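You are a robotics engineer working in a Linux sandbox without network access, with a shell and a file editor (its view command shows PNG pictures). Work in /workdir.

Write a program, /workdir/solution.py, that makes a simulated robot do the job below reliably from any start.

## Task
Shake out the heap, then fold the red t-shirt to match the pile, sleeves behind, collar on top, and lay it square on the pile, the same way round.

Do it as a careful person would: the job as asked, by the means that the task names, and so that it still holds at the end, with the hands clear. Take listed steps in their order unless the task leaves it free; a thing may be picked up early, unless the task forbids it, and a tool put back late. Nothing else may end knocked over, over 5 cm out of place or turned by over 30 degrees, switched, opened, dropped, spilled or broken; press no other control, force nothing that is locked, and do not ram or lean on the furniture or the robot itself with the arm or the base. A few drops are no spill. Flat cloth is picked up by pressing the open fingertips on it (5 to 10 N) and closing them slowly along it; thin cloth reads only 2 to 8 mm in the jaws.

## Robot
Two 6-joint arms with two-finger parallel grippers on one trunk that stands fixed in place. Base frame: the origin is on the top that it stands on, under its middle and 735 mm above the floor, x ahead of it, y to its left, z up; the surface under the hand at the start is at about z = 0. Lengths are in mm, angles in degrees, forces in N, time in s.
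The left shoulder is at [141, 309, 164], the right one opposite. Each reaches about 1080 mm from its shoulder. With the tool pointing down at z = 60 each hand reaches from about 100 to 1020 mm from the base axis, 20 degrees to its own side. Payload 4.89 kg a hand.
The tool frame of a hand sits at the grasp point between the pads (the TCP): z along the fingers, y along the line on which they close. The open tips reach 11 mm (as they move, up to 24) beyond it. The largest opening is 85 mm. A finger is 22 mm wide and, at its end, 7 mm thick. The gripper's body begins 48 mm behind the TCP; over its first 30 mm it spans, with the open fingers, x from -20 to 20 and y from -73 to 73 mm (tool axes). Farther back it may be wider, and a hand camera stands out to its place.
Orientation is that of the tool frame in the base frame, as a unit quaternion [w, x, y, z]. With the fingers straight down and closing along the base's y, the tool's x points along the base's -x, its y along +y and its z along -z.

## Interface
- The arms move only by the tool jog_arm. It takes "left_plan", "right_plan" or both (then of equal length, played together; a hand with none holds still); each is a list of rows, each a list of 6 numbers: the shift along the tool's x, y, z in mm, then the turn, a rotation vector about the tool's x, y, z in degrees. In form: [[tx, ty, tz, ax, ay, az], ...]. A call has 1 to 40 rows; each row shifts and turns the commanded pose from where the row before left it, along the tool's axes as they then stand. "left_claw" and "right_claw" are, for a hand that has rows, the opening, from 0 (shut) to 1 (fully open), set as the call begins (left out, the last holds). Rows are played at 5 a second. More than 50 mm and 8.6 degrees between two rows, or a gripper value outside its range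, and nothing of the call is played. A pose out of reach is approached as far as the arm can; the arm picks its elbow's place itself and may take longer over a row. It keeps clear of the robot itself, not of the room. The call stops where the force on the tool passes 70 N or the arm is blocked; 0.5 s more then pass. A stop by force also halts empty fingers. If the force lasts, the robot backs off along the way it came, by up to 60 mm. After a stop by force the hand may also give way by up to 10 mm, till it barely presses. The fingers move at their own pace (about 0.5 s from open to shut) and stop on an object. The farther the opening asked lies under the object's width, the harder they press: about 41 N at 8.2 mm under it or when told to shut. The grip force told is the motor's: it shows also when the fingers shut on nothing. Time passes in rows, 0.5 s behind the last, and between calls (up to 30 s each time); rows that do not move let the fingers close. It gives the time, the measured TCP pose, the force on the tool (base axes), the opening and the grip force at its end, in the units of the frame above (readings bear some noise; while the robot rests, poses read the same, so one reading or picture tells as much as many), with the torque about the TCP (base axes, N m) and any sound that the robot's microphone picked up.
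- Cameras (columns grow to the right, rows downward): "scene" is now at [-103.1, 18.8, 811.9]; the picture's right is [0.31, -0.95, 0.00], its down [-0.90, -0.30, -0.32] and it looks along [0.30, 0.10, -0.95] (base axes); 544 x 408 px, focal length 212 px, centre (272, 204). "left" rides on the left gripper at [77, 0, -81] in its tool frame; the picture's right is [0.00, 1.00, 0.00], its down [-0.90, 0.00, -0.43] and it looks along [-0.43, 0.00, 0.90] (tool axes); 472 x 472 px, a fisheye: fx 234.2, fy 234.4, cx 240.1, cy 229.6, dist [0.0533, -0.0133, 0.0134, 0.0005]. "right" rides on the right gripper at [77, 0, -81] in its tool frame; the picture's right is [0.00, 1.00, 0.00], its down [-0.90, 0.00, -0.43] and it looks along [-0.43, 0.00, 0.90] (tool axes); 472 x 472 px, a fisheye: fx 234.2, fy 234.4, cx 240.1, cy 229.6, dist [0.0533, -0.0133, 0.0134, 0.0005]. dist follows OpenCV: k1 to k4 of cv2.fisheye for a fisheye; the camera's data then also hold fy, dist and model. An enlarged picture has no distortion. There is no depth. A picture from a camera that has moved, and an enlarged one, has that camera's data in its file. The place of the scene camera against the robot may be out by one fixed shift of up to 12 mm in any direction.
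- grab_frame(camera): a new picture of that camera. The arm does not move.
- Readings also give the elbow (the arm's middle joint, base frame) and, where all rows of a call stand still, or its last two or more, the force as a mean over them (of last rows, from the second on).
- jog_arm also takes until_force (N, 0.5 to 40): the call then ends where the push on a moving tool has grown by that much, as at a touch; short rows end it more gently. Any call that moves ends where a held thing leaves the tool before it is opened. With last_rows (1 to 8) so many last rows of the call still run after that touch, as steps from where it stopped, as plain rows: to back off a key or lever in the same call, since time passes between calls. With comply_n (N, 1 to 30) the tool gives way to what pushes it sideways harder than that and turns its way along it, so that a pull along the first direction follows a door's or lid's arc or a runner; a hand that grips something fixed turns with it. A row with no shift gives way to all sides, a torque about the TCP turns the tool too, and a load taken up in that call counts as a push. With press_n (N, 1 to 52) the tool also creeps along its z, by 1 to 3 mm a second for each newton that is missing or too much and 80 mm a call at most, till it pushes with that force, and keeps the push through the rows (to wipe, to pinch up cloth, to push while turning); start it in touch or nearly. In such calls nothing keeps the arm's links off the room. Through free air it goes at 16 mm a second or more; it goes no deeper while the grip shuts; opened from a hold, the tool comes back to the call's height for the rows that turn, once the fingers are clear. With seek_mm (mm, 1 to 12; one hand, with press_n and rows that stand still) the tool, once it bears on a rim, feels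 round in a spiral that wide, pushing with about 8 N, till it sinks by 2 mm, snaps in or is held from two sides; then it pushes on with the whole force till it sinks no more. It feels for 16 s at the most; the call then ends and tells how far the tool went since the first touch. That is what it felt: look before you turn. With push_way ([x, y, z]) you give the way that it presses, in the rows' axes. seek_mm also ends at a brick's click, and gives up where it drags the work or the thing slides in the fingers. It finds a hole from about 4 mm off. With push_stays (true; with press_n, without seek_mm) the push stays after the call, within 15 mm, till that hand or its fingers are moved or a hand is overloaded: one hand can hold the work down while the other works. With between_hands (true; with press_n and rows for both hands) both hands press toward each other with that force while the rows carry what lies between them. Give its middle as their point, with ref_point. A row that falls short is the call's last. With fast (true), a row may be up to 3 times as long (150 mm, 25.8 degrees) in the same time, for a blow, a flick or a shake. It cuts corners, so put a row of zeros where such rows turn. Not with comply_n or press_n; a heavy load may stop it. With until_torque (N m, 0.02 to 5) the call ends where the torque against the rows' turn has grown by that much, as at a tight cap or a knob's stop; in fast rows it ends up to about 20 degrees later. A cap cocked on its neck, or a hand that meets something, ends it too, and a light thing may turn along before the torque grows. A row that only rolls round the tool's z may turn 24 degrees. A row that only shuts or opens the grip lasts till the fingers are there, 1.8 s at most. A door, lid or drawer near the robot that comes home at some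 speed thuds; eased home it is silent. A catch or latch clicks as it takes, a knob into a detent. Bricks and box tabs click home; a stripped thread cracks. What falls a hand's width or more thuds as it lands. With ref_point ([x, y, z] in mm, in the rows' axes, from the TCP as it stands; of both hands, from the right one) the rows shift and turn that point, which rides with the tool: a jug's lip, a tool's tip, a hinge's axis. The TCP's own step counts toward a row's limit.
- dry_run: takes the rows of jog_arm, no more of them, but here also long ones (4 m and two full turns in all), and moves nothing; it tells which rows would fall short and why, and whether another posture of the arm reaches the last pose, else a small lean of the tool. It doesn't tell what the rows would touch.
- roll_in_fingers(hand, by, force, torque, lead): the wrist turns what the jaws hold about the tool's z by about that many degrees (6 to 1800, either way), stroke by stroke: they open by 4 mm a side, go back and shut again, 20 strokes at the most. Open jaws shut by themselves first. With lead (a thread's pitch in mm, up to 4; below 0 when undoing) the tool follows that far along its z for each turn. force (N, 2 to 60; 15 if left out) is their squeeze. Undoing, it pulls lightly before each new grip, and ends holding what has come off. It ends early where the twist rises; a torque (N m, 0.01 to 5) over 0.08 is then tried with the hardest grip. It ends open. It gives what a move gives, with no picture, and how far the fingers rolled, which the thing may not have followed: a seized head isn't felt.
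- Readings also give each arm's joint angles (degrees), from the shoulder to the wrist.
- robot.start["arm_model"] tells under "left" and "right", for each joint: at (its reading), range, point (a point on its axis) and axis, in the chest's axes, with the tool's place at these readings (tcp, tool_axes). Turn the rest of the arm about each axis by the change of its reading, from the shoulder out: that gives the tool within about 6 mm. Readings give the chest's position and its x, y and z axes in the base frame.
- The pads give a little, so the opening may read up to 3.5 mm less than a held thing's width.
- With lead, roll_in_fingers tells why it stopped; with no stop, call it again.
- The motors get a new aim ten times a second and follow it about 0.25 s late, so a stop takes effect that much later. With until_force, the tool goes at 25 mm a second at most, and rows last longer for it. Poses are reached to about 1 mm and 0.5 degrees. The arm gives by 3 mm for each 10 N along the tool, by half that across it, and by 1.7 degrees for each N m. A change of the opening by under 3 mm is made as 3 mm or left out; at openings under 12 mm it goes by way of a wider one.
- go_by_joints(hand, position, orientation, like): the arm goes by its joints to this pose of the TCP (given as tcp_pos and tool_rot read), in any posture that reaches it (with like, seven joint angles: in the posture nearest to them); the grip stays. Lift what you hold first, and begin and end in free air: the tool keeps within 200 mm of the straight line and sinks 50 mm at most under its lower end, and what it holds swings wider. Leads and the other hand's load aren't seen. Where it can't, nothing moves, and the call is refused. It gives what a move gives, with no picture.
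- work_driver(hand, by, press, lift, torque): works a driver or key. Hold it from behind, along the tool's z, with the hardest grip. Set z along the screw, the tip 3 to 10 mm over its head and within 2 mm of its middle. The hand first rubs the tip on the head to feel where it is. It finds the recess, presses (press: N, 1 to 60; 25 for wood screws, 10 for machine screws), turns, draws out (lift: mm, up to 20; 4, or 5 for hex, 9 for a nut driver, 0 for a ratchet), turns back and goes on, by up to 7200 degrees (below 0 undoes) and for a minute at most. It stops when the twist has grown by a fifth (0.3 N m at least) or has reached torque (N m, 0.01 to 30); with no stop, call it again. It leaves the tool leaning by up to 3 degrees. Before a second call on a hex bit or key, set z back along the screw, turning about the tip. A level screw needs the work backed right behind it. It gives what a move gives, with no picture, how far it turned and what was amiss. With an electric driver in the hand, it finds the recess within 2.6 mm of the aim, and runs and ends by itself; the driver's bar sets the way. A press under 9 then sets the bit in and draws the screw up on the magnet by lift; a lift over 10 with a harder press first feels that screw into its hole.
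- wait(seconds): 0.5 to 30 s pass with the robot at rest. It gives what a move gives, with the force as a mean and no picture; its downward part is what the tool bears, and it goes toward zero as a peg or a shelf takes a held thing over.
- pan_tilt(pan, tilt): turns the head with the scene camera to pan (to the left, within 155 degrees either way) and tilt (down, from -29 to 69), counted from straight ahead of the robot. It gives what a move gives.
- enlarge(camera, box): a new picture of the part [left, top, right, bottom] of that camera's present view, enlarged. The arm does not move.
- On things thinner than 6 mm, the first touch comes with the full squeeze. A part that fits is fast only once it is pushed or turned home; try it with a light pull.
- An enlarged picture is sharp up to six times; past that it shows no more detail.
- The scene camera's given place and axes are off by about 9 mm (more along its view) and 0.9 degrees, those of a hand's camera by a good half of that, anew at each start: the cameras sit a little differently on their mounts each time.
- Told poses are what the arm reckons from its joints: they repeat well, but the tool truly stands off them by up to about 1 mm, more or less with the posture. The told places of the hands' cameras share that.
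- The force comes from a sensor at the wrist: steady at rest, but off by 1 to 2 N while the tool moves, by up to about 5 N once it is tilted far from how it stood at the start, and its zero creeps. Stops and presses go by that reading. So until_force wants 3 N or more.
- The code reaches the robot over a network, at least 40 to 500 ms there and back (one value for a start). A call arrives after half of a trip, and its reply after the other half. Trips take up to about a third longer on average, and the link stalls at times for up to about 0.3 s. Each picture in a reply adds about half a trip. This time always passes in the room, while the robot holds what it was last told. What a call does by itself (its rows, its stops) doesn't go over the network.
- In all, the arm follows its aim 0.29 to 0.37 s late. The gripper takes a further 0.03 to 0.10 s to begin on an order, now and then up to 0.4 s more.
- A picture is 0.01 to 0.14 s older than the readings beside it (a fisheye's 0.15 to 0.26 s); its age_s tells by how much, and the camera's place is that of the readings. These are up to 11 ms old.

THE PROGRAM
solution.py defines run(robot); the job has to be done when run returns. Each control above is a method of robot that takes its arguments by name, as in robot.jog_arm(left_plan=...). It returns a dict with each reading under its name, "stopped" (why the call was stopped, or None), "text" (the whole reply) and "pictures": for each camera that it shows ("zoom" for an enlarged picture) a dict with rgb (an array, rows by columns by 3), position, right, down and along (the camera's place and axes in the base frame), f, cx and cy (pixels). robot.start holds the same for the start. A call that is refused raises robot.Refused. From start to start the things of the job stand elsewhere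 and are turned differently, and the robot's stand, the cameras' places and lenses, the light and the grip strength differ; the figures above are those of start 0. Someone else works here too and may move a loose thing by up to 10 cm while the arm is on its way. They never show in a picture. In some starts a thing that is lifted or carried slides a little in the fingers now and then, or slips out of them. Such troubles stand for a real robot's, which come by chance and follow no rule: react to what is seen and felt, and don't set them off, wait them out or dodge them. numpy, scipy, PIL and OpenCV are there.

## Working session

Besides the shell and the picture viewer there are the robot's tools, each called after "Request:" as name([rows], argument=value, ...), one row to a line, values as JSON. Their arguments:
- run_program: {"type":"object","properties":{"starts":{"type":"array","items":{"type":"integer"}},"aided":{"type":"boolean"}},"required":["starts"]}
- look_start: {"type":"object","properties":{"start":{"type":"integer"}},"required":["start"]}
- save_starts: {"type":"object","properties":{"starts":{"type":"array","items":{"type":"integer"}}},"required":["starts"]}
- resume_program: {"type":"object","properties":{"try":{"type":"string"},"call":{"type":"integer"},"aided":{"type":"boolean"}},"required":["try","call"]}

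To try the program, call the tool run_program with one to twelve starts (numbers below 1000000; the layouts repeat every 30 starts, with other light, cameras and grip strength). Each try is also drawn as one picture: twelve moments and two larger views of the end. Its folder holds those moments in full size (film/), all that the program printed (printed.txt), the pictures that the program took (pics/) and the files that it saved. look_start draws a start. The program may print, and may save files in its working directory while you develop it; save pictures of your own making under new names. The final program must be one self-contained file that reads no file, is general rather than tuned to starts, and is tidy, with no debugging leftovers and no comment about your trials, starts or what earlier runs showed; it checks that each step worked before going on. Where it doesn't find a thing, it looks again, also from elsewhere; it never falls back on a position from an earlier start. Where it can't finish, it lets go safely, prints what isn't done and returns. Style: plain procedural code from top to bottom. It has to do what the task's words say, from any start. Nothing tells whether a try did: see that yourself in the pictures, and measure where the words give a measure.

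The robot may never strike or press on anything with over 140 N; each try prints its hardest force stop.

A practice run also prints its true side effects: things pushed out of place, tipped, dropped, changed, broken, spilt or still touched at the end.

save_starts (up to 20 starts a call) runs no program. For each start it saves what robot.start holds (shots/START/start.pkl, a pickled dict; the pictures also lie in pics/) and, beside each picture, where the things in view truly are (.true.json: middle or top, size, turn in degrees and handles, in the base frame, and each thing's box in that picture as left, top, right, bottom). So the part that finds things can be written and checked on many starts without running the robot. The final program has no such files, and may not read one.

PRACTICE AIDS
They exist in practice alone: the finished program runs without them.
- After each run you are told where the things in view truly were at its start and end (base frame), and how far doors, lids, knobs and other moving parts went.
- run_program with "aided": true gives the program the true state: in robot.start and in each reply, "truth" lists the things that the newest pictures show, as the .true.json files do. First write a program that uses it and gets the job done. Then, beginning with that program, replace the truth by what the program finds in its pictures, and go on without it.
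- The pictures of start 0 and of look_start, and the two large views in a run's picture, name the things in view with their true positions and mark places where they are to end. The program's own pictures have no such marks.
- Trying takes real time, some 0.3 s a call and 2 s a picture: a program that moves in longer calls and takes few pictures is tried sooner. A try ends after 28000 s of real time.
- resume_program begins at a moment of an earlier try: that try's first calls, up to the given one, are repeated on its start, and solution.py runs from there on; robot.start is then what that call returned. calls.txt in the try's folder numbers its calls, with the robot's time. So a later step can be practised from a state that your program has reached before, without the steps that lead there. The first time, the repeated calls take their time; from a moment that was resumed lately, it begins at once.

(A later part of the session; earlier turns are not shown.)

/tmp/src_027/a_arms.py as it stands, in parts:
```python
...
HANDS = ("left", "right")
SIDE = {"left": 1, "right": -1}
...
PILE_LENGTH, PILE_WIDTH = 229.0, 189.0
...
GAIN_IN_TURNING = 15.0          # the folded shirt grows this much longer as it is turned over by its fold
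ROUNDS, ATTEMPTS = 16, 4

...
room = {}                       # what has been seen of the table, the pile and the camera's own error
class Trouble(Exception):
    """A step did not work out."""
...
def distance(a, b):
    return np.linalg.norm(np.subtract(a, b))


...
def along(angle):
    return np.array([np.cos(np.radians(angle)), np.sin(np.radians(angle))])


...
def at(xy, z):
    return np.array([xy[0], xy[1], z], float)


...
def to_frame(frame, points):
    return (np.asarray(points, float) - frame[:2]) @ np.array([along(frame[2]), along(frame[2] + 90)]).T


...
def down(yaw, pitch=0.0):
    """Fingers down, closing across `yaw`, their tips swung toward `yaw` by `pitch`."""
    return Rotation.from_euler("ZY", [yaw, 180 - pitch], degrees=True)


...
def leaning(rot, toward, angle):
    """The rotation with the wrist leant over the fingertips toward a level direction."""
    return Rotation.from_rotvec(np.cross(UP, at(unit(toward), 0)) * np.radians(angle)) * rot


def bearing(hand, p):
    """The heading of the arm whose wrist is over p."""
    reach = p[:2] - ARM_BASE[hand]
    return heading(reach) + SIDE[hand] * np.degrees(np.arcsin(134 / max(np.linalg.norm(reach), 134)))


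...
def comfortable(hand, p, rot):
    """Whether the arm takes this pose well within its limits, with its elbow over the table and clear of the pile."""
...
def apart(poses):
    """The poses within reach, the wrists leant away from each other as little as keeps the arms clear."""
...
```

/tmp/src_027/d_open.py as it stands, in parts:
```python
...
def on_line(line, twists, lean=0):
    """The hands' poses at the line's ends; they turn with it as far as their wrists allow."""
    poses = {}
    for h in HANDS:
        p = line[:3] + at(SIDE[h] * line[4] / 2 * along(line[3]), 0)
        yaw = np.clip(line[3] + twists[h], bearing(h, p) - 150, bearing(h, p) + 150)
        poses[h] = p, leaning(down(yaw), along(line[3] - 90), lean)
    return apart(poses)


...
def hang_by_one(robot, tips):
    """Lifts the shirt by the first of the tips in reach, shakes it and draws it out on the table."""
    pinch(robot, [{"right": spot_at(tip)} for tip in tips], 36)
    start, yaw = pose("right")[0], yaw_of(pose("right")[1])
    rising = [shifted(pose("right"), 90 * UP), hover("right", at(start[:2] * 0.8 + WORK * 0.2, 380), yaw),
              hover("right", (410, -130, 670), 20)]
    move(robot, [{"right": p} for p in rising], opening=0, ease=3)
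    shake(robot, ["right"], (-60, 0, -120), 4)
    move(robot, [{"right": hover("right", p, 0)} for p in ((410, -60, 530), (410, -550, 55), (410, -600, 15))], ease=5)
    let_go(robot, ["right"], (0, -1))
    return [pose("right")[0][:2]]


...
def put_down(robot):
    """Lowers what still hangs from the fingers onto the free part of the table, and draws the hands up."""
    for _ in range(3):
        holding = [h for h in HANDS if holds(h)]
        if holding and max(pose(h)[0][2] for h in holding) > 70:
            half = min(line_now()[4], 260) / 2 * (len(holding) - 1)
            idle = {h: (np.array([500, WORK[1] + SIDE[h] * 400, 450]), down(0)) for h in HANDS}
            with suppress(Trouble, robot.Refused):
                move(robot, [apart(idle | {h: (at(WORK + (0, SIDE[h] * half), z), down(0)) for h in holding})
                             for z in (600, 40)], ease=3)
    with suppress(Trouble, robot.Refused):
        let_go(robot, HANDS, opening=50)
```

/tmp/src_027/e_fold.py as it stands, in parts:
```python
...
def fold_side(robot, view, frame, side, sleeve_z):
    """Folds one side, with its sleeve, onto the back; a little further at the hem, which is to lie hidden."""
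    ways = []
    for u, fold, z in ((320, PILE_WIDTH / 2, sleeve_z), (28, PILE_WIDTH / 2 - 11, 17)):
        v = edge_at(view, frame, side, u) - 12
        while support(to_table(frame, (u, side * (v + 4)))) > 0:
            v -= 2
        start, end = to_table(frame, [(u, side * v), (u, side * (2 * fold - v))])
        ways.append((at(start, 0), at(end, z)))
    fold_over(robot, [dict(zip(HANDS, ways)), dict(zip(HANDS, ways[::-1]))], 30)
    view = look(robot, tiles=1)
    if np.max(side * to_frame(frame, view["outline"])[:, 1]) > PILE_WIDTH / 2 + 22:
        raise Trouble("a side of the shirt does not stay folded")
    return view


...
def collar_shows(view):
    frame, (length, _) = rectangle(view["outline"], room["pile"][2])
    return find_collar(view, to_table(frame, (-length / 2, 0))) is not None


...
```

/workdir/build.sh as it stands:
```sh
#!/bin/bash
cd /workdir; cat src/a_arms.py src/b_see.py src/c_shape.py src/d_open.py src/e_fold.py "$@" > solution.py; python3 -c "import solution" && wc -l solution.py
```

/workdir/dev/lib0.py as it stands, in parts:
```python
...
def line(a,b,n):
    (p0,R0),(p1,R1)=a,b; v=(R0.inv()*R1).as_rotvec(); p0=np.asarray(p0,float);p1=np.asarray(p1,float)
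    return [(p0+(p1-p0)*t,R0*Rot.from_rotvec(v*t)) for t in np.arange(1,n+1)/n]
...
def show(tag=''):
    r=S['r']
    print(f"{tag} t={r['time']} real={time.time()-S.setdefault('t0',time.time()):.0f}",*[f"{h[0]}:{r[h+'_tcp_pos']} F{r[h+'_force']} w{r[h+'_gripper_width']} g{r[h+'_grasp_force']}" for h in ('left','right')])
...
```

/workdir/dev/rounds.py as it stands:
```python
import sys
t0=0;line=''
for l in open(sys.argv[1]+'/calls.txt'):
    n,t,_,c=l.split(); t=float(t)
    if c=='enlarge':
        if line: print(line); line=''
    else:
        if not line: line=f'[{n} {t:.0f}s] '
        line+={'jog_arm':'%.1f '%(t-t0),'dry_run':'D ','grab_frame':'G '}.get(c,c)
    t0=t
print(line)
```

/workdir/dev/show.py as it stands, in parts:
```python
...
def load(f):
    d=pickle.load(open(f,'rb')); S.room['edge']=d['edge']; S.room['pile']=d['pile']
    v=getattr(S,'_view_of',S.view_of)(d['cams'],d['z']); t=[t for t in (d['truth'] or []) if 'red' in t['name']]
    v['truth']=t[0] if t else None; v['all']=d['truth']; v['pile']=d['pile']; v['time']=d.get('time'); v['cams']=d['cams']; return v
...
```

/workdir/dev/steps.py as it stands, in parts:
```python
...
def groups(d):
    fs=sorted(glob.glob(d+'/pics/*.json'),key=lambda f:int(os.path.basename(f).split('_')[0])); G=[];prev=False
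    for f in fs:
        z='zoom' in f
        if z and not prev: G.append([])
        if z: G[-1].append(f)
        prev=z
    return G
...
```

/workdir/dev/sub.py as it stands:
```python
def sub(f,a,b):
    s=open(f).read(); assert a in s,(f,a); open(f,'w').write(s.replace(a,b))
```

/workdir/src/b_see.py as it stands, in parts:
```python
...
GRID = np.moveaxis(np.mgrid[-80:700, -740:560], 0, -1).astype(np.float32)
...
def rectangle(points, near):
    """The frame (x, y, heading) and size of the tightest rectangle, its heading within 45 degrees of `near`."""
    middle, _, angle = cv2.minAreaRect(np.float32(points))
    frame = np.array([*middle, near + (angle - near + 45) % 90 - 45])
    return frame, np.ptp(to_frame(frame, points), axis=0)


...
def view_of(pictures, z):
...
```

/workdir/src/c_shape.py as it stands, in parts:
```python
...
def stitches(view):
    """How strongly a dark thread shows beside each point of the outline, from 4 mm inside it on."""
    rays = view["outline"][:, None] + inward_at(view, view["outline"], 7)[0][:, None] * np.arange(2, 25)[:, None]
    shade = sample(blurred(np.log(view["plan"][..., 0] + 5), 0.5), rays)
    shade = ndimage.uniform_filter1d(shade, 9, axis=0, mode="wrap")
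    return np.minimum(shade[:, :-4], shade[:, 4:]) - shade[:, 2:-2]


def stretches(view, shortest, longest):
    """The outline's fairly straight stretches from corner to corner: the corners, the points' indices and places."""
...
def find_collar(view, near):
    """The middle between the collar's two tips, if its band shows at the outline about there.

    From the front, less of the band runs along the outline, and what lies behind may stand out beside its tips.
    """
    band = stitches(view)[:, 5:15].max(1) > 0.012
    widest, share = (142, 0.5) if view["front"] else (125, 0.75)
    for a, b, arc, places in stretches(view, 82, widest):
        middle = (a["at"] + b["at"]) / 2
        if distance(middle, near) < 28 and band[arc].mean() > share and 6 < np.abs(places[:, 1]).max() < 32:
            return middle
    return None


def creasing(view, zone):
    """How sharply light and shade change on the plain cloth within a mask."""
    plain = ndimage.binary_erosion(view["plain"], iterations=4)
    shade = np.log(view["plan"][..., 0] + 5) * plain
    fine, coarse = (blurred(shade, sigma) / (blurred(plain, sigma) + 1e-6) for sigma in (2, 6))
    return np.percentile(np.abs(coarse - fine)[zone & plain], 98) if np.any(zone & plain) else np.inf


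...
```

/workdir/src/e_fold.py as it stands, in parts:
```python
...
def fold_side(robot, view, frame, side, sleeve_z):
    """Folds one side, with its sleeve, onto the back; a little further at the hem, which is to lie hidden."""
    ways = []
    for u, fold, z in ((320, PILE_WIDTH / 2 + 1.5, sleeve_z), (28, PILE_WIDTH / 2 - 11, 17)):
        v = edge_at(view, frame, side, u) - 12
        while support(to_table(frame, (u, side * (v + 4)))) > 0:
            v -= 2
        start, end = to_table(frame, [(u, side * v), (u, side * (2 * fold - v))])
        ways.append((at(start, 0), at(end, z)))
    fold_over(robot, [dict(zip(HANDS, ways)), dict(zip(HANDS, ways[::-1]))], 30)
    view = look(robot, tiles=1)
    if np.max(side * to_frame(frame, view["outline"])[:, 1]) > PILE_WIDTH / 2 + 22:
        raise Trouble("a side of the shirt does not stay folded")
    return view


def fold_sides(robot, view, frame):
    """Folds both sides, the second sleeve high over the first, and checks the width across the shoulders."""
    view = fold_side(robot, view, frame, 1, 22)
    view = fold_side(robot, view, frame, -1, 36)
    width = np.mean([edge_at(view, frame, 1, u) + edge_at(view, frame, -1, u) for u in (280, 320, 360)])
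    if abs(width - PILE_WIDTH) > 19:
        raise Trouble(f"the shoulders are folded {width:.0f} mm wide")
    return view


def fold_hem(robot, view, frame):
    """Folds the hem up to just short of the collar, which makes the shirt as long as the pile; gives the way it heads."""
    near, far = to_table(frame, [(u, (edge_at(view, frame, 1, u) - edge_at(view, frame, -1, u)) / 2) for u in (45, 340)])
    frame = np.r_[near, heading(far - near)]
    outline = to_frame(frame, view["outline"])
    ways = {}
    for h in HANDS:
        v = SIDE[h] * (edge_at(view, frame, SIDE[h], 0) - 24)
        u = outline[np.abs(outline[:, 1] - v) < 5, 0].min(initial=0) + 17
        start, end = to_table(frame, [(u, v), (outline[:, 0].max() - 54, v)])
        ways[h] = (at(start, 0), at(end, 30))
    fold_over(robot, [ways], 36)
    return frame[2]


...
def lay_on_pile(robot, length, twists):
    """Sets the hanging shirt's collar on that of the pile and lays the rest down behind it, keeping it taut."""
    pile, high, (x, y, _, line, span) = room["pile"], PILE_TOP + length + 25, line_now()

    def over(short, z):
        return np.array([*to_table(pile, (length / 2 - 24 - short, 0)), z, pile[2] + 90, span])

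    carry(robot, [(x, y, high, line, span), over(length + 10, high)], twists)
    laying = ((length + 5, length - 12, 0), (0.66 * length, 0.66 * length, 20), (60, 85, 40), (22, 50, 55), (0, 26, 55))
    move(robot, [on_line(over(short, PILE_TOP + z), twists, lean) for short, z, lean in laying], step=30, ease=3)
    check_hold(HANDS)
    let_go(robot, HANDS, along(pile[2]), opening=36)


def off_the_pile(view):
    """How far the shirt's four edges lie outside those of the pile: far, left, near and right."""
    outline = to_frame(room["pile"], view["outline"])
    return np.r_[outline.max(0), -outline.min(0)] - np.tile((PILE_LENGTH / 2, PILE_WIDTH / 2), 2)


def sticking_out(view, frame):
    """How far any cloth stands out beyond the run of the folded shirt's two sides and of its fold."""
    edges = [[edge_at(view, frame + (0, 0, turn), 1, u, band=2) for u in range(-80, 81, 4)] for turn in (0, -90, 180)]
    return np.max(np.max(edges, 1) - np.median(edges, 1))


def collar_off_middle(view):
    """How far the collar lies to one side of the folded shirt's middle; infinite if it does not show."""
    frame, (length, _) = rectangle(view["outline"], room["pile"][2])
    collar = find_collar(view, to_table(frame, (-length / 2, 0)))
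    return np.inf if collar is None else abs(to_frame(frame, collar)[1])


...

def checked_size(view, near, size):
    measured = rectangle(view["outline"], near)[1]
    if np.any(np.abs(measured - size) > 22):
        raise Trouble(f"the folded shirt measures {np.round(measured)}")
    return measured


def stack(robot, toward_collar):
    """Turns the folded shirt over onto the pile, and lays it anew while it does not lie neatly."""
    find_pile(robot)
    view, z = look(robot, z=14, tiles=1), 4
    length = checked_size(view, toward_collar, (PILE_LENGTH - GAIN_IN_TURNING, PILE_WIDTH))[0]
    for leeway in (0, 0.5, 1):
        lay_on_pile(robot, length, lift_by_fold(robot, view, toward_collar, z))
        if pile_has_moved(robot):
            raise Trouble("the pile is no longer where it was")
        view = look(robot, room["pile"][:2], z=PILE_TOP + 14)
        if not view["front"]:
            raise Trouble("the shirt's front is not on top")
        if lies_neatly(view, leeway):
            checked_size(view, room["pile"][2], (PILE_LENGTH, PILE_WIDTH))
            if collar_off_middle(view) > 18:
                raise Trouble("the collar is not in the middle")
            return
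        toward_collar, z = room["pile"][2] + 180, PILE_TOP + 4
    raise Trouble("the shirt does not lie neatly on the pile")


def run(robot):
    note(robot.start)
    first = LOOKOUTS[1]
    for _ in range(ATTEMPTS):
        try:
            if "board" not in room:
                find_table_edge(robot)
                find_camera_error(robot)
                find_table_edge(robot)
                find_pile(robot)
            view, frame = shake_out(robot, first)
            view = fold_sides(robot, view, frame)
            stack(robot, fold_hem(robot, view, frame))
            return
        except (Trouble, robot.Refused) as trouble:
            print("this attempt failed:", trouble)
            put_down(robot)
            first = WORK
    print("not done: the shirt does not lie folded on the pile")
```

View /tmp/t.png

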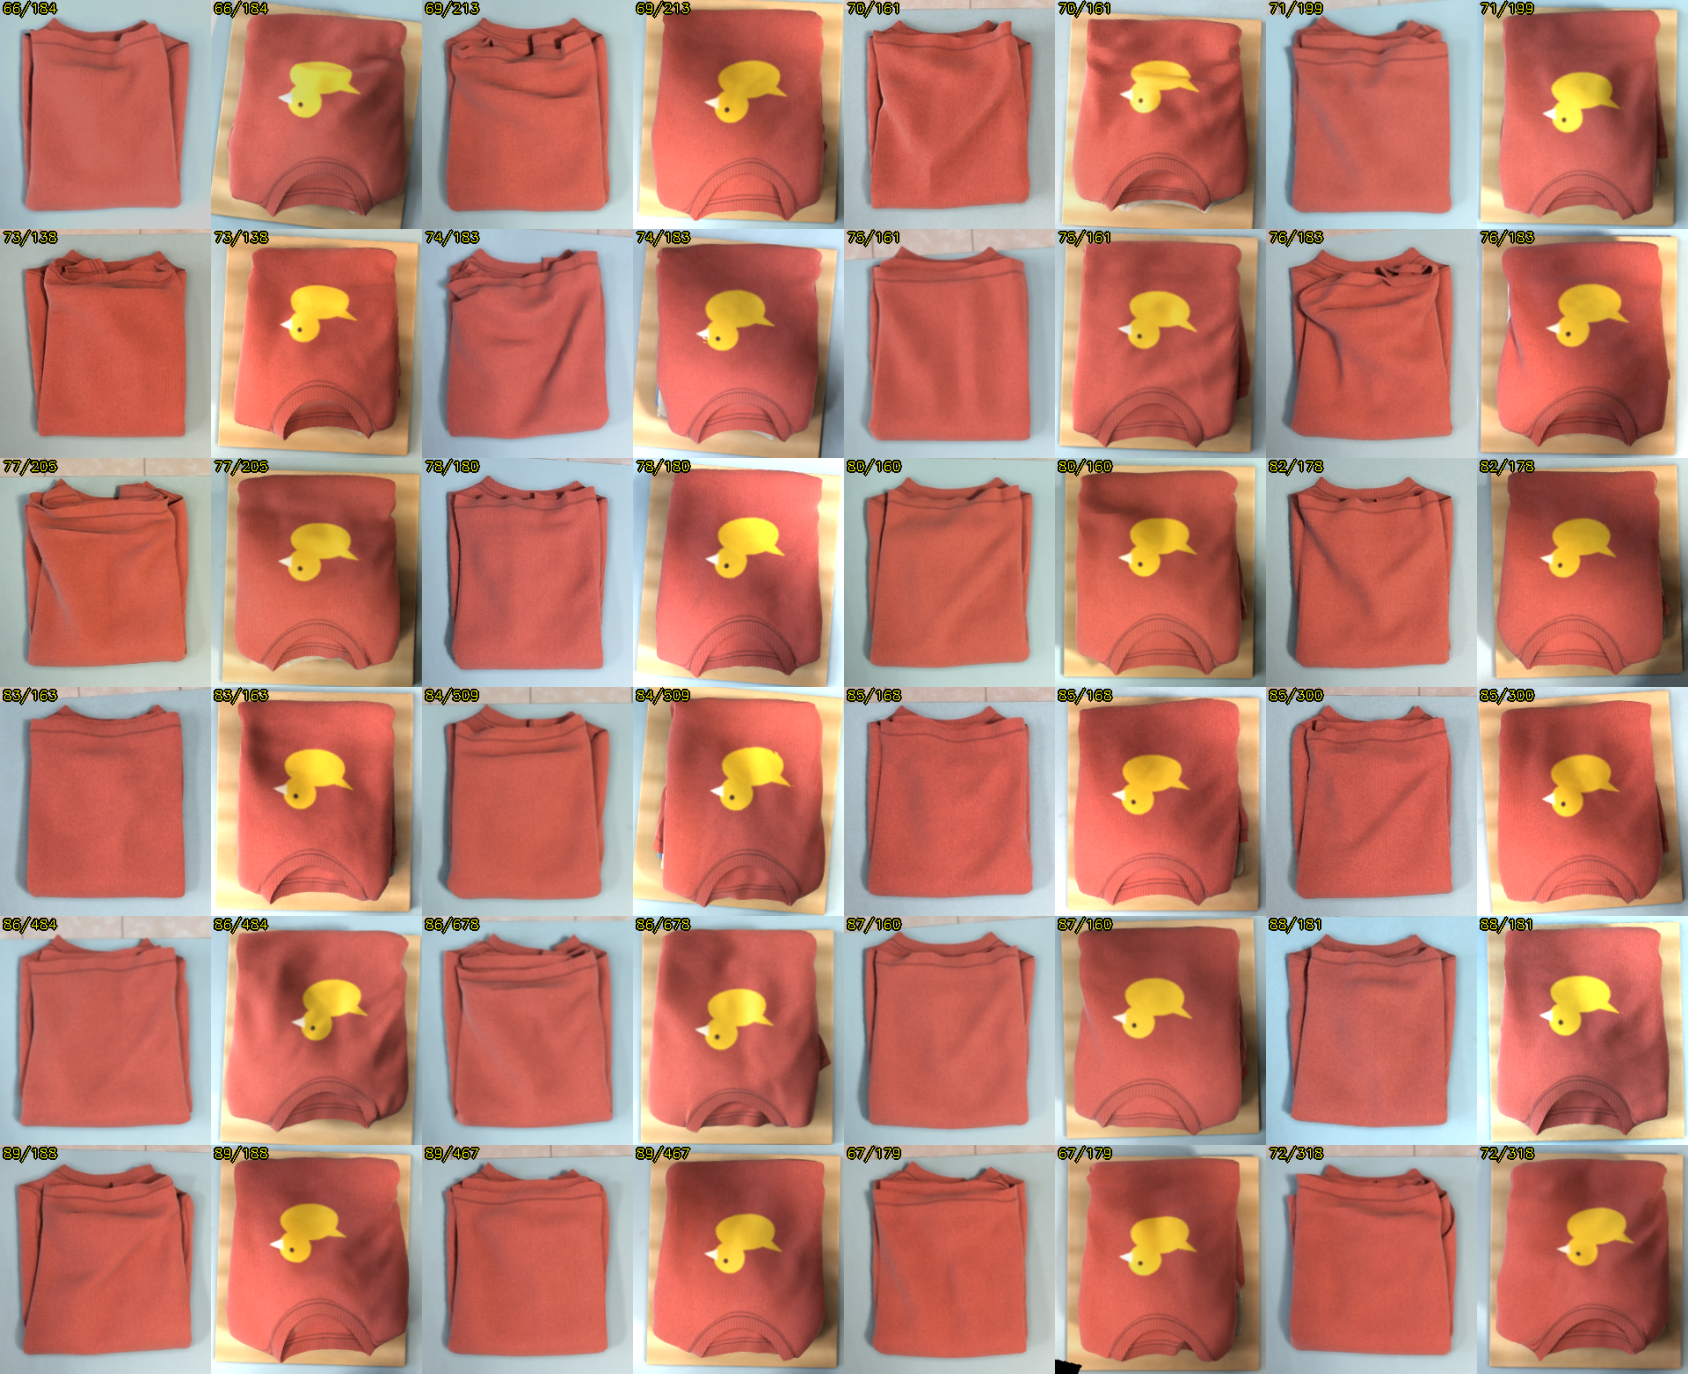

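```bash
cd /workdir; ls runs | grep -E '^0(28|29|30)'; for d in runs/028* runs/029* runs/030*; do echo == $d; tail -4 $d/solution.py | cut -c1-260; cat $d/printed.txt | cut -c1-200 | tail -3; done; cat src/z_lay.py src/z_70.py; cat /tmp/fk5.py
```

```text
028_start70
029_start70
030_start70
== runs/028_start70
LAYING=lambda L:((L-5,L-12,0),(0.72*L,0.62*L,15),(75,70,30),(30,35,30),(0,20,30))
CAMERR,PILE=(6.1,0.8,6.9),(374,274,5)
PAT=True
LAYING=lambda L:((L-5,L-12,0),(0.72*L,0.62*L,15),(75,70,35),(35,35,50),(0,24,55))
== runs/029_start70
    _sides(robot)
END,WIDER,STEP,OPEN,PAT=24,0,30,36,False
LAYING=lambda L:((L-5,L-12,0),(0.72*L,0.62*L,15),(75,70,30),(30,35,30),(0,20,30))
CAMERR,PILE=(6.1,0.8,6.9),(374,274,5)
== runs/030_start70
END,WIDER,STEP,OPEN,PAT=24,0,30,36,False
LAYING=lambda L:((L-5,L-12,0),(0.72*L,0.62*L,15),(75,70,30),(30,35,30),(0,20,30))
CAMERR,PILE=(6.1,0.8,6.9),(374,274,5)
LAYING=lambda L:((L+5,L-12,0),(0.66*L,0.66*L,20),(60,85,40),(22,50,55),(0,26,55))

# ---- lay experiments
def snap(robot,name,c):
    pic,=note(robot.grab_frame(camera='scene'))['pictures'].values()
    c=project(pic,c); c=np.clip(c,(60,60),(484,348))
    z,=note(robot.enlarge(camera='scene',box=[int(v) for v in (*(c-50),*(c+50))]))['pictures'].values()
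    cv2.imwrite(name+'.png',z['rgb'][...,::-1])
def _fing(): return ' '.join(str(np.round(pose(h)[1].apply(UP),2)) for h in HANDS)
def lay_on_pile(robot, length, twists):
    pile, high, (x, y, _, line, span) = room["pile"], PILE_TOP + length + 25, line_now()
    def over(short, z):
        return np.array([*to_table(pile, (length / 2 - END - short, 0)), z, pile[2] + 90, span+WIDER])
    laying=LAYING(length)
    carry(robot, [(x, y, high, line, span), over(laying[0][0]+5, high)], twists)
    move(robot, [on_line(over(short, PILE_TOP + z), twists, lean) for short, z, lean in laying], step=STEP, ease=3)
    check_hold(HANDS); _say(_fing()); snap(robot,'hang3',at(pile[:2],70))
    let_go(robot, HANDS, along(pile[2]), opening=OPEN)
def run(robot):
    note(robot.start)
    room.update({'edge':622,'camera error':np.array(CAMERR),'pile':np.array(PILE),'board':np.all(np.abs(to_frame(np.array(PILE),GRID))<(140,125),-1)})
    robot.pan_tilt(pan=20,tilt=50); _say('line',np.round(line_now()))
    length=line_now()[2]-39
    lay_on_pile(robot,length,twists_of({h:pose(h) for h in HANDS}))
    view = look(robot, room["pile"][:2], z=PILE_TOP + 14); off_the_pile(view)
    if PAT:
        p=at(to_table(room['pile'],(-35,0)),PILE_TOP+55); g=hover('right',p,room['pile'][2])
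        move(robot,[{'right':g}],60); press(robot,['right'],8,60); move(robot,[{'right':shifted(g,60*UP)}])
        view = look(robot, room["pile"][:2], z=PILE_TOP + 14); off_the_pile(view)
    _sides(robot)
END,WIDER,STEP,OPEN,PAT=24,0,30,36,False
LAYING=lambda L:((L-5,L-12,0),(0.72*L,0.62*L,15),(75,70,30),(30,35,30),(0,20,30))
CAMERR,PILE=(6.1,0.8,6.9),(374,274,5)
LAYING=lambda L:((L+5,L-12,0),(0.66*L,0.66*L,20),(60,85,40),(22,50,55),(0,26,55))
import sys,os
sys.path.insert(0,'/workdir'); sys.path.insert(0,'/workdir/dev'); os.chdir('/tmp/fk')
import numpy as np, fake, solution as S
def packet(c,a):
    fr=np.r_[c,a]; m=np.all(np.abs(S.to_frame(fr,S.GRID))<(109,92),-1); e=m&~S.ndimage.binary_erosion(m)
    return {'outline':S.GRID[e]}
lg=S.let_go; out=[]
def let_go(*a,**k):
    out.append(' '.join('%3.0f'%np.degrees(np.arcsin(-S.pose(h)[1].apply(S.UP)[:2]@S.along(S.room['pile'][2]))) for h in S.HANDS)); lg(*a,**k)
S.let_go=let_go
for k in range(30):
    rb=fake.Robot(k,[]); S.room.clear(); S.note(rb.start); out.clear()
    S.room.update({'edge':622,'pile':rb.pile,'board':np.all(np.abs(S.to_frame(rb.board,S.GRID))<(140,125),-1)})
    try:
        S.move(rb,[{"left": S.hover("left",(540,260,350),-10),"right":S.hover("right",(477,-190,375),0)}],40)
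        a=(-8,0,8)[k%3]; S.lay_on_pile(rb,218,S.lift_by_fold(rb,packet((490,-130),a),a,4))
        S.move(rb,[{"left": S.hover("left",(500,580,330),-10),"right":S.hover("right",S.at(rb.pile[:2]+(77,0),375),0)}],40)
        S.lay_on_pile(rb,218,S.lift_by_fold(rb,packet(rb.pile[:2],rb.pile[2]),rb.pile[2]+180,56))
        S.move(rb,[{"left": S.hover("left",(500,580,330),-10),"right":S.hover("right",S.at(rb.pile[:2]+(77,0),375),0)}],40)
        print(k,rb.pile,out)
    except S.Trouble as t: print(k,rb.pile,'TROUBLE',t,out)
```

```bash
cd /workdir; cat > dev/mktops.py <<'E'
"""cache all on-pile views of unaided runs"""
import sys,glob,os,pickle; sys.path.insert(0,'/workdir/dev')
import show,steps,numpy as np
S=show.S; S.room['edge']=630; out={}
for d in sys.argv[2:]:
    prev=None
    for g in steps.groups(d):
        c=steps.cam(g[0])
        if len(g)==1: prev='pk'; continue
        if prev=='pk' and c['position'][1]>100:
            v=S.view_of([steps.cam(f) for f in g],66); v['plan']=np.float16(v['plan'][250:700,700:1260]); 
            for k in ('mask','plain'): v[k]=v[k][250:700,700:1260].copy()
            out[d.split('start')[-1]+'/'+os.path.basename(g[0]).split('_')[0]]=v
        else: prev=None
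pickle.dump(out,open(sys.argv[1],'wb'))
E
python3 dev/mktops.py /tmp/tops.pkl runs/027_start* runs/031_start*; cat > /tmp/col.py <<'E'
import sys,pickle; sys.path.insert(0,'/workdir/dev')
import show,numpy as np
S=show.S; S.room['edge']=630
for n,v in pickle.load(open('/tmp/tops.pkl','rb')).items():
    for k in ('plan','mask','plain'):
        big=np.zeros((780,1300)+v[k].shape[2:],np.float32 if k=='plan' else bool); big[250:700,700:1260]=v[k]; v[k]=big
    fr,size=S.rectangle(v['outline'],5); o=S.to_frame(fr,v['outline']); d=S.stitches(v)[:,5:15].max(1); d2=S.stitches(v)[:,3:].max(1)
    near=(o[:,0]<-60)&(np.abs(o[:,1])<40); far=(o[:,0]>60)&(np.abs(o[:,1])<40)
    e=S.GRID[v['mask']&~v['plain']&S.ndimage.binary_erosion(v['mask'],iterations=8)]
    print(n,'near %.2f med %.3f far %.2f med %.3f'%((d[near]>0.012).mean(),np.median(d[near]),(d[far]>0.012).mean(),np.median(d[far])),'| wide near %.2f far %.2f'%((d2[near]>0.012).mean(),(d2[far]>0.012).mean()),'print',np.round(S.to_frame(fr,np.median(e,0))))
    for k in ('plan','mask','plain'): v[k]=None
E
python3 /tmp/col.py
```

```text
66/184 near 0.96 med 0.150 far 0.12 med 0.004 | wide near 0.96 far 0.12 print [37.  2.]
67/179 near 0.74 med 0.086 far 0.11 med -0.000 | wide near 0.79 far 0.19 print [22.  5.]
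68/176 near 0.84 med 0.083 far 0.00 med 0.006 | wide near 0.91 far 0.03 print [23. 17.]
69/213 near 0.95 med 0.145 far 0.10 med 0.006 | wide near 0.97 far 0.10 print [32. -4.]
70/161 near 0.93 med 0.110 far 0.09 med 0.006 | wide near 0.99 far 0.09 print [38.  8.]
71/199 near 0.74 med 0.108 far 0.11 med 0.004 | wide near 0.79 far 0.14 print [20.  6.]
72/318 near 0.83 med 0.128 far 0.09 med 0.003 | wide near 0.92 far 0.17 print [ 33. -11.]
73/138 near 0.86 med 0.143 far 0.24 med 0.007 | wide near 0.89 far 0.38 print [39.  3.]
74/183 near 0.91 med 0.128 far 0.11 med 0.005 | wide near 0.99 far 0.15 print [31.  9.]
75/161 near 0.84 med 0.124 far 0.03 med 0.005 | wide near 0.84 far 0.03 print [32.  8.]
76/183 near 0.96 med 0.164 far 0.05 med 0.005 | wide near 0.96 far 0.09 print [39. -2.]
77/205 near 0.85 med 0.100 far 0.01 med 0.003 | wide near 0.88 far 0.01 print [26.  3.]
78/180 near 0.94 med 0.148 far 0.16 med 0.008 | wide near 0.95 far 0.21 print [33. -3.]
79/701 near 0.95 med 0.121 far 0.01 med -0.002 | wide near 0.95 far 0.04 print [41.  5.]
79/717 near 1.00 med 0.099 far 0.03 med 0.003 | wide near 1.00 far 0.10 print [ 50. -13.]
79/734 near 1.00 med 0.125 far 0.16 med 0.006 | wide near 1.00 far 0.16 print [ 59. -12.]
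79/743 near 1.00 med 0.114 far 0.20 med 0.008 | wide near 1.00 far 0.20 print [ 60. -13.]
80/160 near 1.00 med 0.122 far 0.08 med 0.004 | wide near 1.00 far 0.08 print [32.  8.]
81/176 near 0.73 med 0.055 far 0.06 med 0.004 | wide near 0.82 far 0.15 print [ 41. -20.]
81/195 near 0.70 med 0.105 far 0.14 med 0.004 | wide near 0.74 far 0.16 print [ 47. -19.]
81/213 near 0.89 med 0.138 far 0.19 med 0.005 | wide near 0.89 far 0.38 print [ 57. -20.]
81/223 near 0.91 med 0.122 far 0.12 med 0.005 | wide near 0.91 far 0.35 print [ 56. -21.]
81/327 near 0.81 med 0.140 far 0.05 med 0.004 | wide near 0.96 far 0.22 print [ 35. -12.]
81/344 near 0.70 med 0.029 far 0.13 med 0.006 | wide near 0.72 far 0.13 print [ 44. -12.]
81/361 near 1.00 med 0.113 far 0.09 med 0.006 | wide near 1.00 far 0.10 print [51. -8.]
81/370 near 1.00 med 0.105 far 0.03 med 0.005 | wide near 1.00 far 0.03 print [51. -9.]
81/583 near 0.91 med 0.155 far 0.08 med 0.007 | wide near 0.93 far 0.08 print [34. -5.]
82/178 near 0.84 med 0.119 far 0.04 med 0.004 | wide near 0.84 far 0.08 print [31.  8.]
83/163 near 0.96 med 0.114 far 0.14 med 0.005 | wide near 0.99 far 0.22 print [28.  9.]
83/181 near 0.97 med 0.147 far 0.10 med 0.006 | wide near 0.99 far 0.10 print [40.  3.]
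84/509 near 0.85 med 0.096 far 0.20 med 0.006 | wide near 0.93 far 0.28 print [31. -8.]
85/168 near 0.86 med 0.130 far 0.07 med 0.003 | wide near 0.90 far 0.07 print [25. 16.]
85/178 near 0.85 med 0.134 far 0.19 med 0.006 | wide near 0.89 far 0.19 print [25. 15.]
85/300 near 0.90 med 0.124 far 0.17 med 0.003 | wide near 0.90 far 0.17 print [23.  8.]
86/165 near 0.97 med 0.108 far 0.03 med 0.004 | wide near 0.99 far 0.03 print [22. 16.]
86/183 near 0.72 med 0.057 far 0.11 med 0.003 | wide near 0.91 far 0.11 print [29. 12.]
86/192 near 0.62 med 0.038 far 0.05 med 0.004 | wide near 0.78 far 0.05 print [28.  9.]
86/484 near 0.86 med 0.132 far 0.01 med 0.002 | wide near 0.91 far 0.01 print [ 30. -10.]
86/501 near 0.85 med 0.115 far 0.09 med 0.005 | wide near 0.90 far 0.17 print [ 36. -19.]
86/518 near 0.50 med 0.011 far 0.04 med 0.000 | wide near 0.96 far 0.18 print [ 47. -12.]
86/527 near 0.54 med 0.015 far 0.04 med 0.002 | wide near 0.99 far 0.09 print [ 47. -15.]
86/678 near 0.76 med 0.083 far 0.09 med 0.003 | wide near 0.82 far 0.28 print [18.  9.]
86/694 near 0.65 med 0.044 far 0.04 med 0.005 | wide near 0.81 far 0.04 print [26.  1.]
87/160 near 0.80 med 0.113 far 0.11 med 0.003 | wide near 0.80 far 0.12 print [29. 14.]
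87/179 near 0.82 med 0.126 far 0.24 med 0.007 | wide near 0.94 far 0.31 print [39. 16.]
88/181 near 0.95 med 0.153 far 0.10 med 0.005 | wide near 0.99 far 0.15 print [33.  9.]
89/188 near 0.95 med 0.149 far 0.14 med 0.006 | wide near 0.99 far 0.14 print [35. 14.]
89/198 near 0.94 med 0.144 far 0.20 med 0.007 | wide near 0.97 far 0.25 print [36. 14.]
89/467 near 0.96 med 0.111 far 0.11 med 0.007 | wide near 0.96 far 0.29 print [23. -1.]
```

```bash
cd /workdir; rm -rf /tmp/src_031; cp -r src /tmp/src_031; cat > /tmp/ch.py <<'E'
import sys; sys.path.insert(0,'/workdir/dev')
from sub import sub
sub('src/a_arms.py','ROUNDS, ATTEMPTS = 16, 4','ROUNDS, ATTEMPTS = 16, 6')
sub('src/c_shape.py','''    """The middle between the collar's two tips, if its band shows at the outline about there.

    From the front, less of the band runs along the outline, and what lies behind may stand out beside its tips.
    """
    band = stitches(view)[:, 5:15].max(1) > 0.012
    widest, share = (142, 0.5) if view["front"] else (125, 0.75)
    for a, b, arc, places in stretches(view, 82, widest):
        middle = (a["at"] + b["at"]) / 2
        if distance(middle, near) < 28 and band[arc].mean() > share and 6 < np.abs(places[:, 1]).max() < 32:
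''','''    """The middle between the collar's two tips, if the back of its band shows at the outline about there."""
    band = stitches(view)[:, 5:15].max(1) > 0.012
    for a, b, arc, places in stretches(view, 82, 125):
        middle = (a["at"] + b["at"]) / 2
        if distance(middle, near) < 28 and band[arc].mean() > 0.75 and 6 < np.abs(places[:, 1]).max() < 32:
''')
sub('src/d_open.py','''    """The hands' poses at the line's ends; they turn with it as far as their wrists allow."""
    poses = {}
    for h in HANDS:
        p = line[:3] + at(SIDE[h] * line[4] / 2 * along(line[3]), 0)
        yaw = np.clip(line[3] + twists[h], bearing(h, p) - 150, bearing(h, p) + 150)
        poses[h] = p, leaning(down(yaw), along(line[3] - 90), lean)
    return apart(poses)
''','''    """The hands' poses at the line's ends; they turn with it as far as their wrists allow, and lean alike."""
    poses = {}
    for h in HANDS:
        p = line[:3] + at(SIDE[h] * line[4] / 2 * along(line[3]), 0)
        yaw = np.clip(line[3] + twists[h], bearing(h, p) - 150, bearing(h, p) + 150)
        poses[h] = p, leaning(down(yaw), along(line[3] - 90), lean)
    if lean > 0 and not all(comfortable(h, *poses[h]) for h in HANDS):
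        return on_line(line, twists, lean - 5)
    return apart(poses)
''')
sub('src/d_open.py','(410, -550, 55), (410, -600, 15))','(410, -550, 60), (410, -600, 28))')
f='src/e_fold.py'
sub(f,'(320, PILE_WIDTH / 2 + 1.5, sleeve_z)','(320, PILE_WIDTH / 2, sleeve_z)')
s=open(f).read()
a=s.index('def fold_sides('); b=s.index('def fold_hem(')
s=s[:a]+s[b:]
a=s.index('def collar_off_middle('); b=s.index('def checked_size(')
s=s[:a]+'''def collar_shows(view, frame):
    """Whether the front lies on top, with the collar's stitched band in the middle of its near edge."""
    outline = to_frame(frame, view["outline"])
    middle = (outline[:, 0] < -60) & (np.abs(outline[:, 1]) < 40)
    return view["front"] and np.mean(stitches(view)[middle, 3:].max(1) > 0.012) > 0.55


def lies_neatly(view):
    """Whether the shirt lies square on the pile and smooth, with its collar showing and nothing sticking out."""
    frame, (length, _) = rectangle(view["outline"], room["pile"][2])
    top = ndimage.binary_erosion(view["mask"], iterations=10)
    top &= np.linalg.norm(to_frame(frame, GRID) + (length / 2, 0), axis=-1) > 88
    return (np.abs(off_the_pile(view)).max() < 22 and abs(frame[2] - room["pile"][2]) < 8
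            and sticking_out(view, frame) < 15 and creasing(view, top) < 0.15 and collar_shows(view, frame))


'''+s[b:]
open(f,'w').write(s)
sub(f,'> 22):\n        raise Trouble(f"the folded','> 23):\n        raise Trouble(f"the folded')
sub(f,'''    for leeway in (0, 0.5, 1):
''','''    for _ in range(3):
''')
sub(f,'''        if not view["front"]:
            raise Trouble("the shirt's front is not on top")
        if lies_neatly(view, leeway):
            checked_size(view, room["pile"][2], (PILE_LENGTH, PILE_WIDTH))
            if collar_off_middle(view) > 18:
                raise Trouble("the collar is not in the middle")
            return
''','''        if not view["front"]:
            raise Trouble("the shirt's front is not on top")
        checked_size(view, room["pile"][2], (PILE_LENGTH, PILE_WIDTH))
        if lies_neatly(view):
            return
''')
sub(f,'''    """Whether the front lies on top, with the collar's stitched band in the middle of its near edge."""''','''    """Whether the collar's stitched band shows in the middle of the folded shirt's near edge."""''')
sub(f,'return view["front"] and np.mean','return np.mean')
sub(f,'''            view = fold_sides(robot, view, frame)
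''','''            view = fold_side(robot, view, frame, side=1, sleeve_z=22)
            view = fold_side(robot, view, frame, side=-1, sleeve_z=36)
''')
sub(f,'(outline[:, 0].max() - 54, v)])','(outline[:, 0].max() - 54, v + HEM_DRIFT)])')
sub('src/a_arms.py','ROUNDS, ATTEMPTS','HEM_DRIFT = 5.0                 # and its hem slides this far toward the side that was folded last\nROUNDS, ATTEMPTS')
sub(f,'(60, 85, 40), (22, 50, 55), (0, 26, 55))','(60, 85, 35), (22, 50, 45), (0, 26, 45))')
E
python3 /tmp/ch.py; ./build.sh; python3 /tmp/fk5.py
```

```text
1060 solution.py
0 [419. 274.  -9.] [' 45  45', ' 45  45']
1 [348. 295.   7.] [' 35  35', ' 35  35']
2 [408. 309.   5.] [' 20  20', ' 20  20']
3 [396. 247.   5.] [' 35  35', ' 35  35']
4 [384. 213.  -9.] [' 45  45', ' 45  45']
5 [423. 260.   6.] [' 25  25', ' 25  25']
6 [353. 308.  10.] [' 25  25', ' 25  25']
7 [419. 290.  21.] [' 10  10', ' 10  10']
8 [439. 182.   9.] [' 35  35', ' 35  35']
9 [460. 284.   0.] [' 20  20', ' 20  20']
10 [373. 273.   5.] [' 35  35', ' 35  35']
11 [402. 284.   6.] [' 25  25', ' 25  25']
12 [367. 298.  16.] [' 20  20', ' 20  20']
13 [394. 254.   2.] [' 40  40', ' 40  40']
14 [407. 306.  -3.] [' 30  30', ' 30  30']
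15 [401. 282.  10.] [' 25  25', ' 25  25']
16 [396. 249.  17.] [' 25  25', ' 25  25']
17 [366. 290. -15.] [' 45  45', ' 45  45']
18 [445. 220.  -6.] [' 45  45', ' 45  45']
   !! left scene 0 [360. 477. 300.] [ 306.  416. -114.  -38.]
19 [419. 190.  22.] [' 25  25', ' 25  25']
20 [374. 281. -12.] [' 45  45', ' 45  45']
21 [408. 267.  30.] [' 10  10', ' 10  10']
22 [360. 288. -11.] [' 45  45', ' 45  45']
23 [401. 221. -11.] [' 45  45', ' 45  45']
24 [405. 206.  -6.] [' 45  45', ' 45  45']
25 [441. 277.   5.] [' 20  20', ' 20  20']
26 [389. 238.   4.] [' 40  40', ' 40  40']
27 [398. 321.   1.] [' 25  25', ' 25  25']
28 [377. 200.   6.] [' 45  45', ' 45  45']
29 [388. 274.   3.] [' 35  35', ' 35  35']
```

```bash
cd /workdir; cat dev/fake.py | head -90; python3 dev/rounds.py runs/031_start79 | sed -n 26,36p
```

```text
import sys,glob,json,pickle,os,time
sys.path.insert(0,'/workdir'); sys.path.insert(0,'/workdir/dev')
import numpy as np,cv2,geo
from scipy.spatial.transform import Rotation as R
import solution as S
class Refused(Exception): pass
DIST=[0.0533,-0.0133,0.0134,0.0005]
def tex(files,z=4,dx=0,dy=0,rot=0):
    S.room.setdefault('edge',615)
    p=S.plan_of([geo.load(f) for f in files],z); m=S.shirt_masks(p)[0]
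    M=cv2.getRotationMatrix2D((550,480),rot,1); M[:,2]+=(dy,dx)
    return cv2.warpAffine(p,M,(1300,780)),cv2.warpAffine(np.uint8(m),M,(1300,780))
class Robot:
    Refused=Refused
    def __init__(s,k,scenes):
        s.start=pickle.load(open(f'/workdir/shots/{k}/start.pkl','rb')); s.t=0; s.scenes=scenes; s.i=0
        T={x['name']:x for x in json.load(open(f'/workdir/shots/{k}/pics/000_scene.true.json'))['things']}
        s.pile=np.r_[T['folded cream t-shirt']['centre'][:2],T['folded cream t-shirt']['yaw']-90]; s.board=np.r_[T['linen board']['centre'][:2],T['linen board']['yaw']-90]
        s.p={h:np.array(s.start[h+'_tcp_pos']) for h in S.HANDS}; s.r={h:R.from_quat(np.roll(s.start[h+'_tool_rot'],-1)) for h in S.HANDS}; s.w={h:85 for h in S.HANDS}; s.rest=None; s.bad=set()
    def reply(s,**k):
        d={'time':s.t,'stopped':None,'text':'every row is in reach','pictures':{}}
        u=S.unit(s.p['left']-s.p['right']); f=0.07*max(0,np.linalg.norm(s.p['left']-s.p['right'])-s.rest) if s.rest else 0
        for h in S.HANDS: d.update({h+'_tcp_pos':s.p[h].round(1).tolist(),h+'_tool_rot':np.roll(s.r[h].as_quat(),1).tolist(),h+'_gripper_width':s.w[h],h+'_grasp_force':0,h+'_force':(-S.SIDE[h]*u*f).round(1).tolist()})
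        d.update(k); return d
    def jog_arm(s,fast=False,until_force=None,press_n=None,**k):
        n={len(k[h+'_plan']) for h in S.HANDS if h+'_plan' in k}; assert len(n)==1 and 1<=max(n)<=40,n
        json.dumps(k)
        was=any(w<10 for w in s.w.values())
        for h in S.HANDS:
            if h+'_claw' in k: s.w[h]=max(4,85*k[h+'_claw'])
        if was and not any(w<10 for w in s.w.values()): s.i+=1; s.rest=None
        if not was and all(w<10 for w in s.w.values()): s.rest=np.linalg.norm(s.p['left']-s.p['right'])+15
        for j in range(max(n)):
            for h in S.HANDS:
                if h+'_plan' not in k: continue
                row=np.array(k[h+'_plan'][j]); m=3 if fast else 1
                assert np.linalg.norm(row[:3])<=50*m and np.linalg.norm(row[3:])<=8.6*m,(row,np.linalg.norm(row[:3]),np.linalg.norm(row[3:]))
                s.p[h]=s.p[h]+s.r[h].apply(row[:3]); s.r[h]=s.r[h]*R.from_rotvec(row[3:],degrees=True)
                P=(s.p[h]+23*s.r[h].apply([0,0,1]),s.r[h]); J=S.joints(h,*P); rad,sp,ex,ro=S.distance(J[4][:2],J[0][:2]),S.distance(J[2],J[0]),J[1][0],S.roll_of(h,*P)
                if rad<150 or not 150<sp<810 or abs(ro)>172 or (h=='left' and ex<-100):
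                    key=(h,s.i,round(s.t))
                    if key not in s.bad: print('   !!',h,'scene',s.i,np.round(s.p[h]),np.round([rad,sp,ex,ro])); s.bad.add(key)
            d=S.clearance({h:(s.p[h]+23*s.r[h].apply([0,0,1]),s.r[h]) for h in S.HANDS})
            if d<8 and ('c',round(s.t)) not in s.bad: s.bad.add(('c',round(s.t))); print('   !! clearance',round(d),'scene',s.i,np.round(s.p['left']),np.round(s.p['right']))
        s.t+=0.2*max(n)+0.7
        if press_n:
            if max(n)==7:
                for h in S.HANDS:
                    if h+'_plan' in k: s.p[h]=s.p[h]+s.r[h].apply([0,0,11])
            return s.reply(left_force=[0,0,8],right_force=[0,0,8])
        return s.reply()
    def dry_run(s,**k):
        for r in k.values():
            r=np.array(r); assert len(r)<=40 and np.linalg.norm(r[:,:3],axis=1).sum()<4000 and np.linalg.norm(r[:,3:],axis=1).sum()<720
        return {'text':'every row is in reach'}
    def pan_tilt(s,**k): return s.reply()
    def wait(s,seconds): s.t+=seconds; return s.reply()
    def cam(s,h):
        r=s.r[h]; return dict(position=s.p[h]+r.apply([77,0,-81]),right=r.apply([0,1,0]),down=r.apply(S.unit([-.9,0,-.43])),along=r.apply(S.unit([-.43,0,.9])),f=234.2,fy=234.4,cx=240.1,cy=229.6,dist=DIST,model='fisheye')
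    def rays(s,c,u,v):
        x,y=(u-c['cx'])/c['f'],(v-c['cy'])/c['f']
        if c.get('model')=='fisheye':
            td=np.hypot(x,y)+1e-9; th=td.copy()
            for _ in range(8): th=td/np.polyval(DIST[::-1]+[1],th**2)
            k=np.tan(np.minimum(th,1.5))/td; x,y=x*k,y*k
        return x[...,None]*c['right']+y[...,None]*c['down']+c['along']
    def render(s,c):
        v,u=np.mgrid[0:472,0:472]+.5; d=s.rays(c,u,v)
        hit=lambda z:(c['position']+d*((z-c['position'][2])/np.minimum(d[...,2:],-1e-3)))[...,:2]
        im=np.zeros((472,472,3),np.float32)+(215,185,165); P=hit(0)
        im[(P[...,0]<615)&(P[...,0]>-190)&(P[...,1]<470)&(P[...,1]>-725)]=(175,195,198)
        im[np.all(np.abs(S.to_frame(s.board,hit(10)))<(140,125),-1)]=(200,150,100)
        im[np.all(np.abs(S.to_frame(s.pile,hit(44)))<(114,94),-1)]=(205,190,168)
        p,m=s.scenes[min(s.i,len(s.scenes)-1)]; q=np.float32(hit(4)-S.ORIGIN)[...,::-1].copy()
        k=cv2.remap(m,q,None,cv2.INTER_NEAREST)>0; im[k]=cv2.remap(p,q,None,cv2.INTER_LINEAR)[k]
        c['rgb']=np.uint8(im); return c
    def grab_frame(s,camera): return s.reply(pictures={camera:s.render(s.cam(camera if camera!='scene' else 'right'))})
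    def enlarge(s,camera,box):
        assert 0<=box[0]<box[2]<=472 and 0<=box[1]<box[3]<=472,box
        c=s.cam(camera); b=np.array(box,float); m=(b[:2]+b[2:])/2
        a=S.unit(s.rays(c,m[:1],m[1:])[0]); e=S.unit(s.rays(c,b[:1],m[1:])[0]); r=S.unit(c['right']-a*(a@c['right']))
        return s.reply(pictures={'zoom':s.render(dict(position=c['position'],along=a,right=r,down=np.cross(a,r),f=236/np.tan(np.arccos(a@e)),cx=236,cy=236))})
if __name__=='__main__':
    os.makedirs('/tmp/fk',exist_ok=True); os.chdir('/tmp/fk'); D='/workdir/runs/'
    g=lambda p:sorted(glob.glob(D+p))
    def tv(f,dx=0,dy=0,z=None):
        import show; v=show.load(D+f+'.pkl'); M=np.float32([[1,0,dy],[0,1,dx]])
        return cv2.warpAffine(np.float32(v['plan']),M,(1300,780)),cv2.warpAffine(np.uint8(v['mask']),M,(1300,780))
    sc=[tv('017_start4/view01'),tv('017_start4/view02'),tv('017_start4/view03'),tv('017_start4/view04'),tv('017_start4/view05'),tv('017_start11/view05'),tv('017_start14/view08'),tv('017_start14/view09'),tv('017_start14/view10'),tv('017_start14/view11'),tv('017_start14/view11',-110,420)]
    for k in map(int,sys.argv[1:]):
[426 776s] D 3.9 2.0 2.0 3.9 2.7 1.4 0.8 1.6 2.4 4.1 1.8 3.0 G 
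[444 808s] D 4.0 2.0 1.7 2.2 4.0 0.8 0.9 0.8 1.6 D 3.9 4.0 3.4 4.8 G 
[464 843s] D 6.3 2.0 6.1 5.2 0.8 0.8 1.6 3.7 4.2 3.2 3.0 G 
[481 882s] D 3.9 2.0 2.4 3.9 2.8 1.4 0.9 0.8 1.7 2.5 4.1 1.9 2.8 G 
[500 914s] D D D 4.2 2.1 4.0 1.2 2.1 3.2 G 
[514 933s] D D D 4.2 2.1 6.0 0.9 2.4 4.0 G 
[528 954s] D 3.0 2.0 2.2 5.1 4.2 5.9 1.8 3.0 G 
[542 983s] D 3.9 2.0 1.4 4.2 2.7 1.9 0.8 0.8 0.8 1.7 2.4 3.6 2.0 3.1 G 
[562 1016s] D 3.2 2.0 6.1 4.1 2.8 1.5 0.9 0.9 0.8 0.9 1.6 2.5 4.0 2.0 3.3 G 
[583 1054s] D 3.5 2.0 2.0 4.5 0.8 1.0 0.9 1.7 3.6 4.3 2.7 3.2 G 
[601 1085s] D 3.2 2.1 6.0 3.0 2.1 3.4 G 
```

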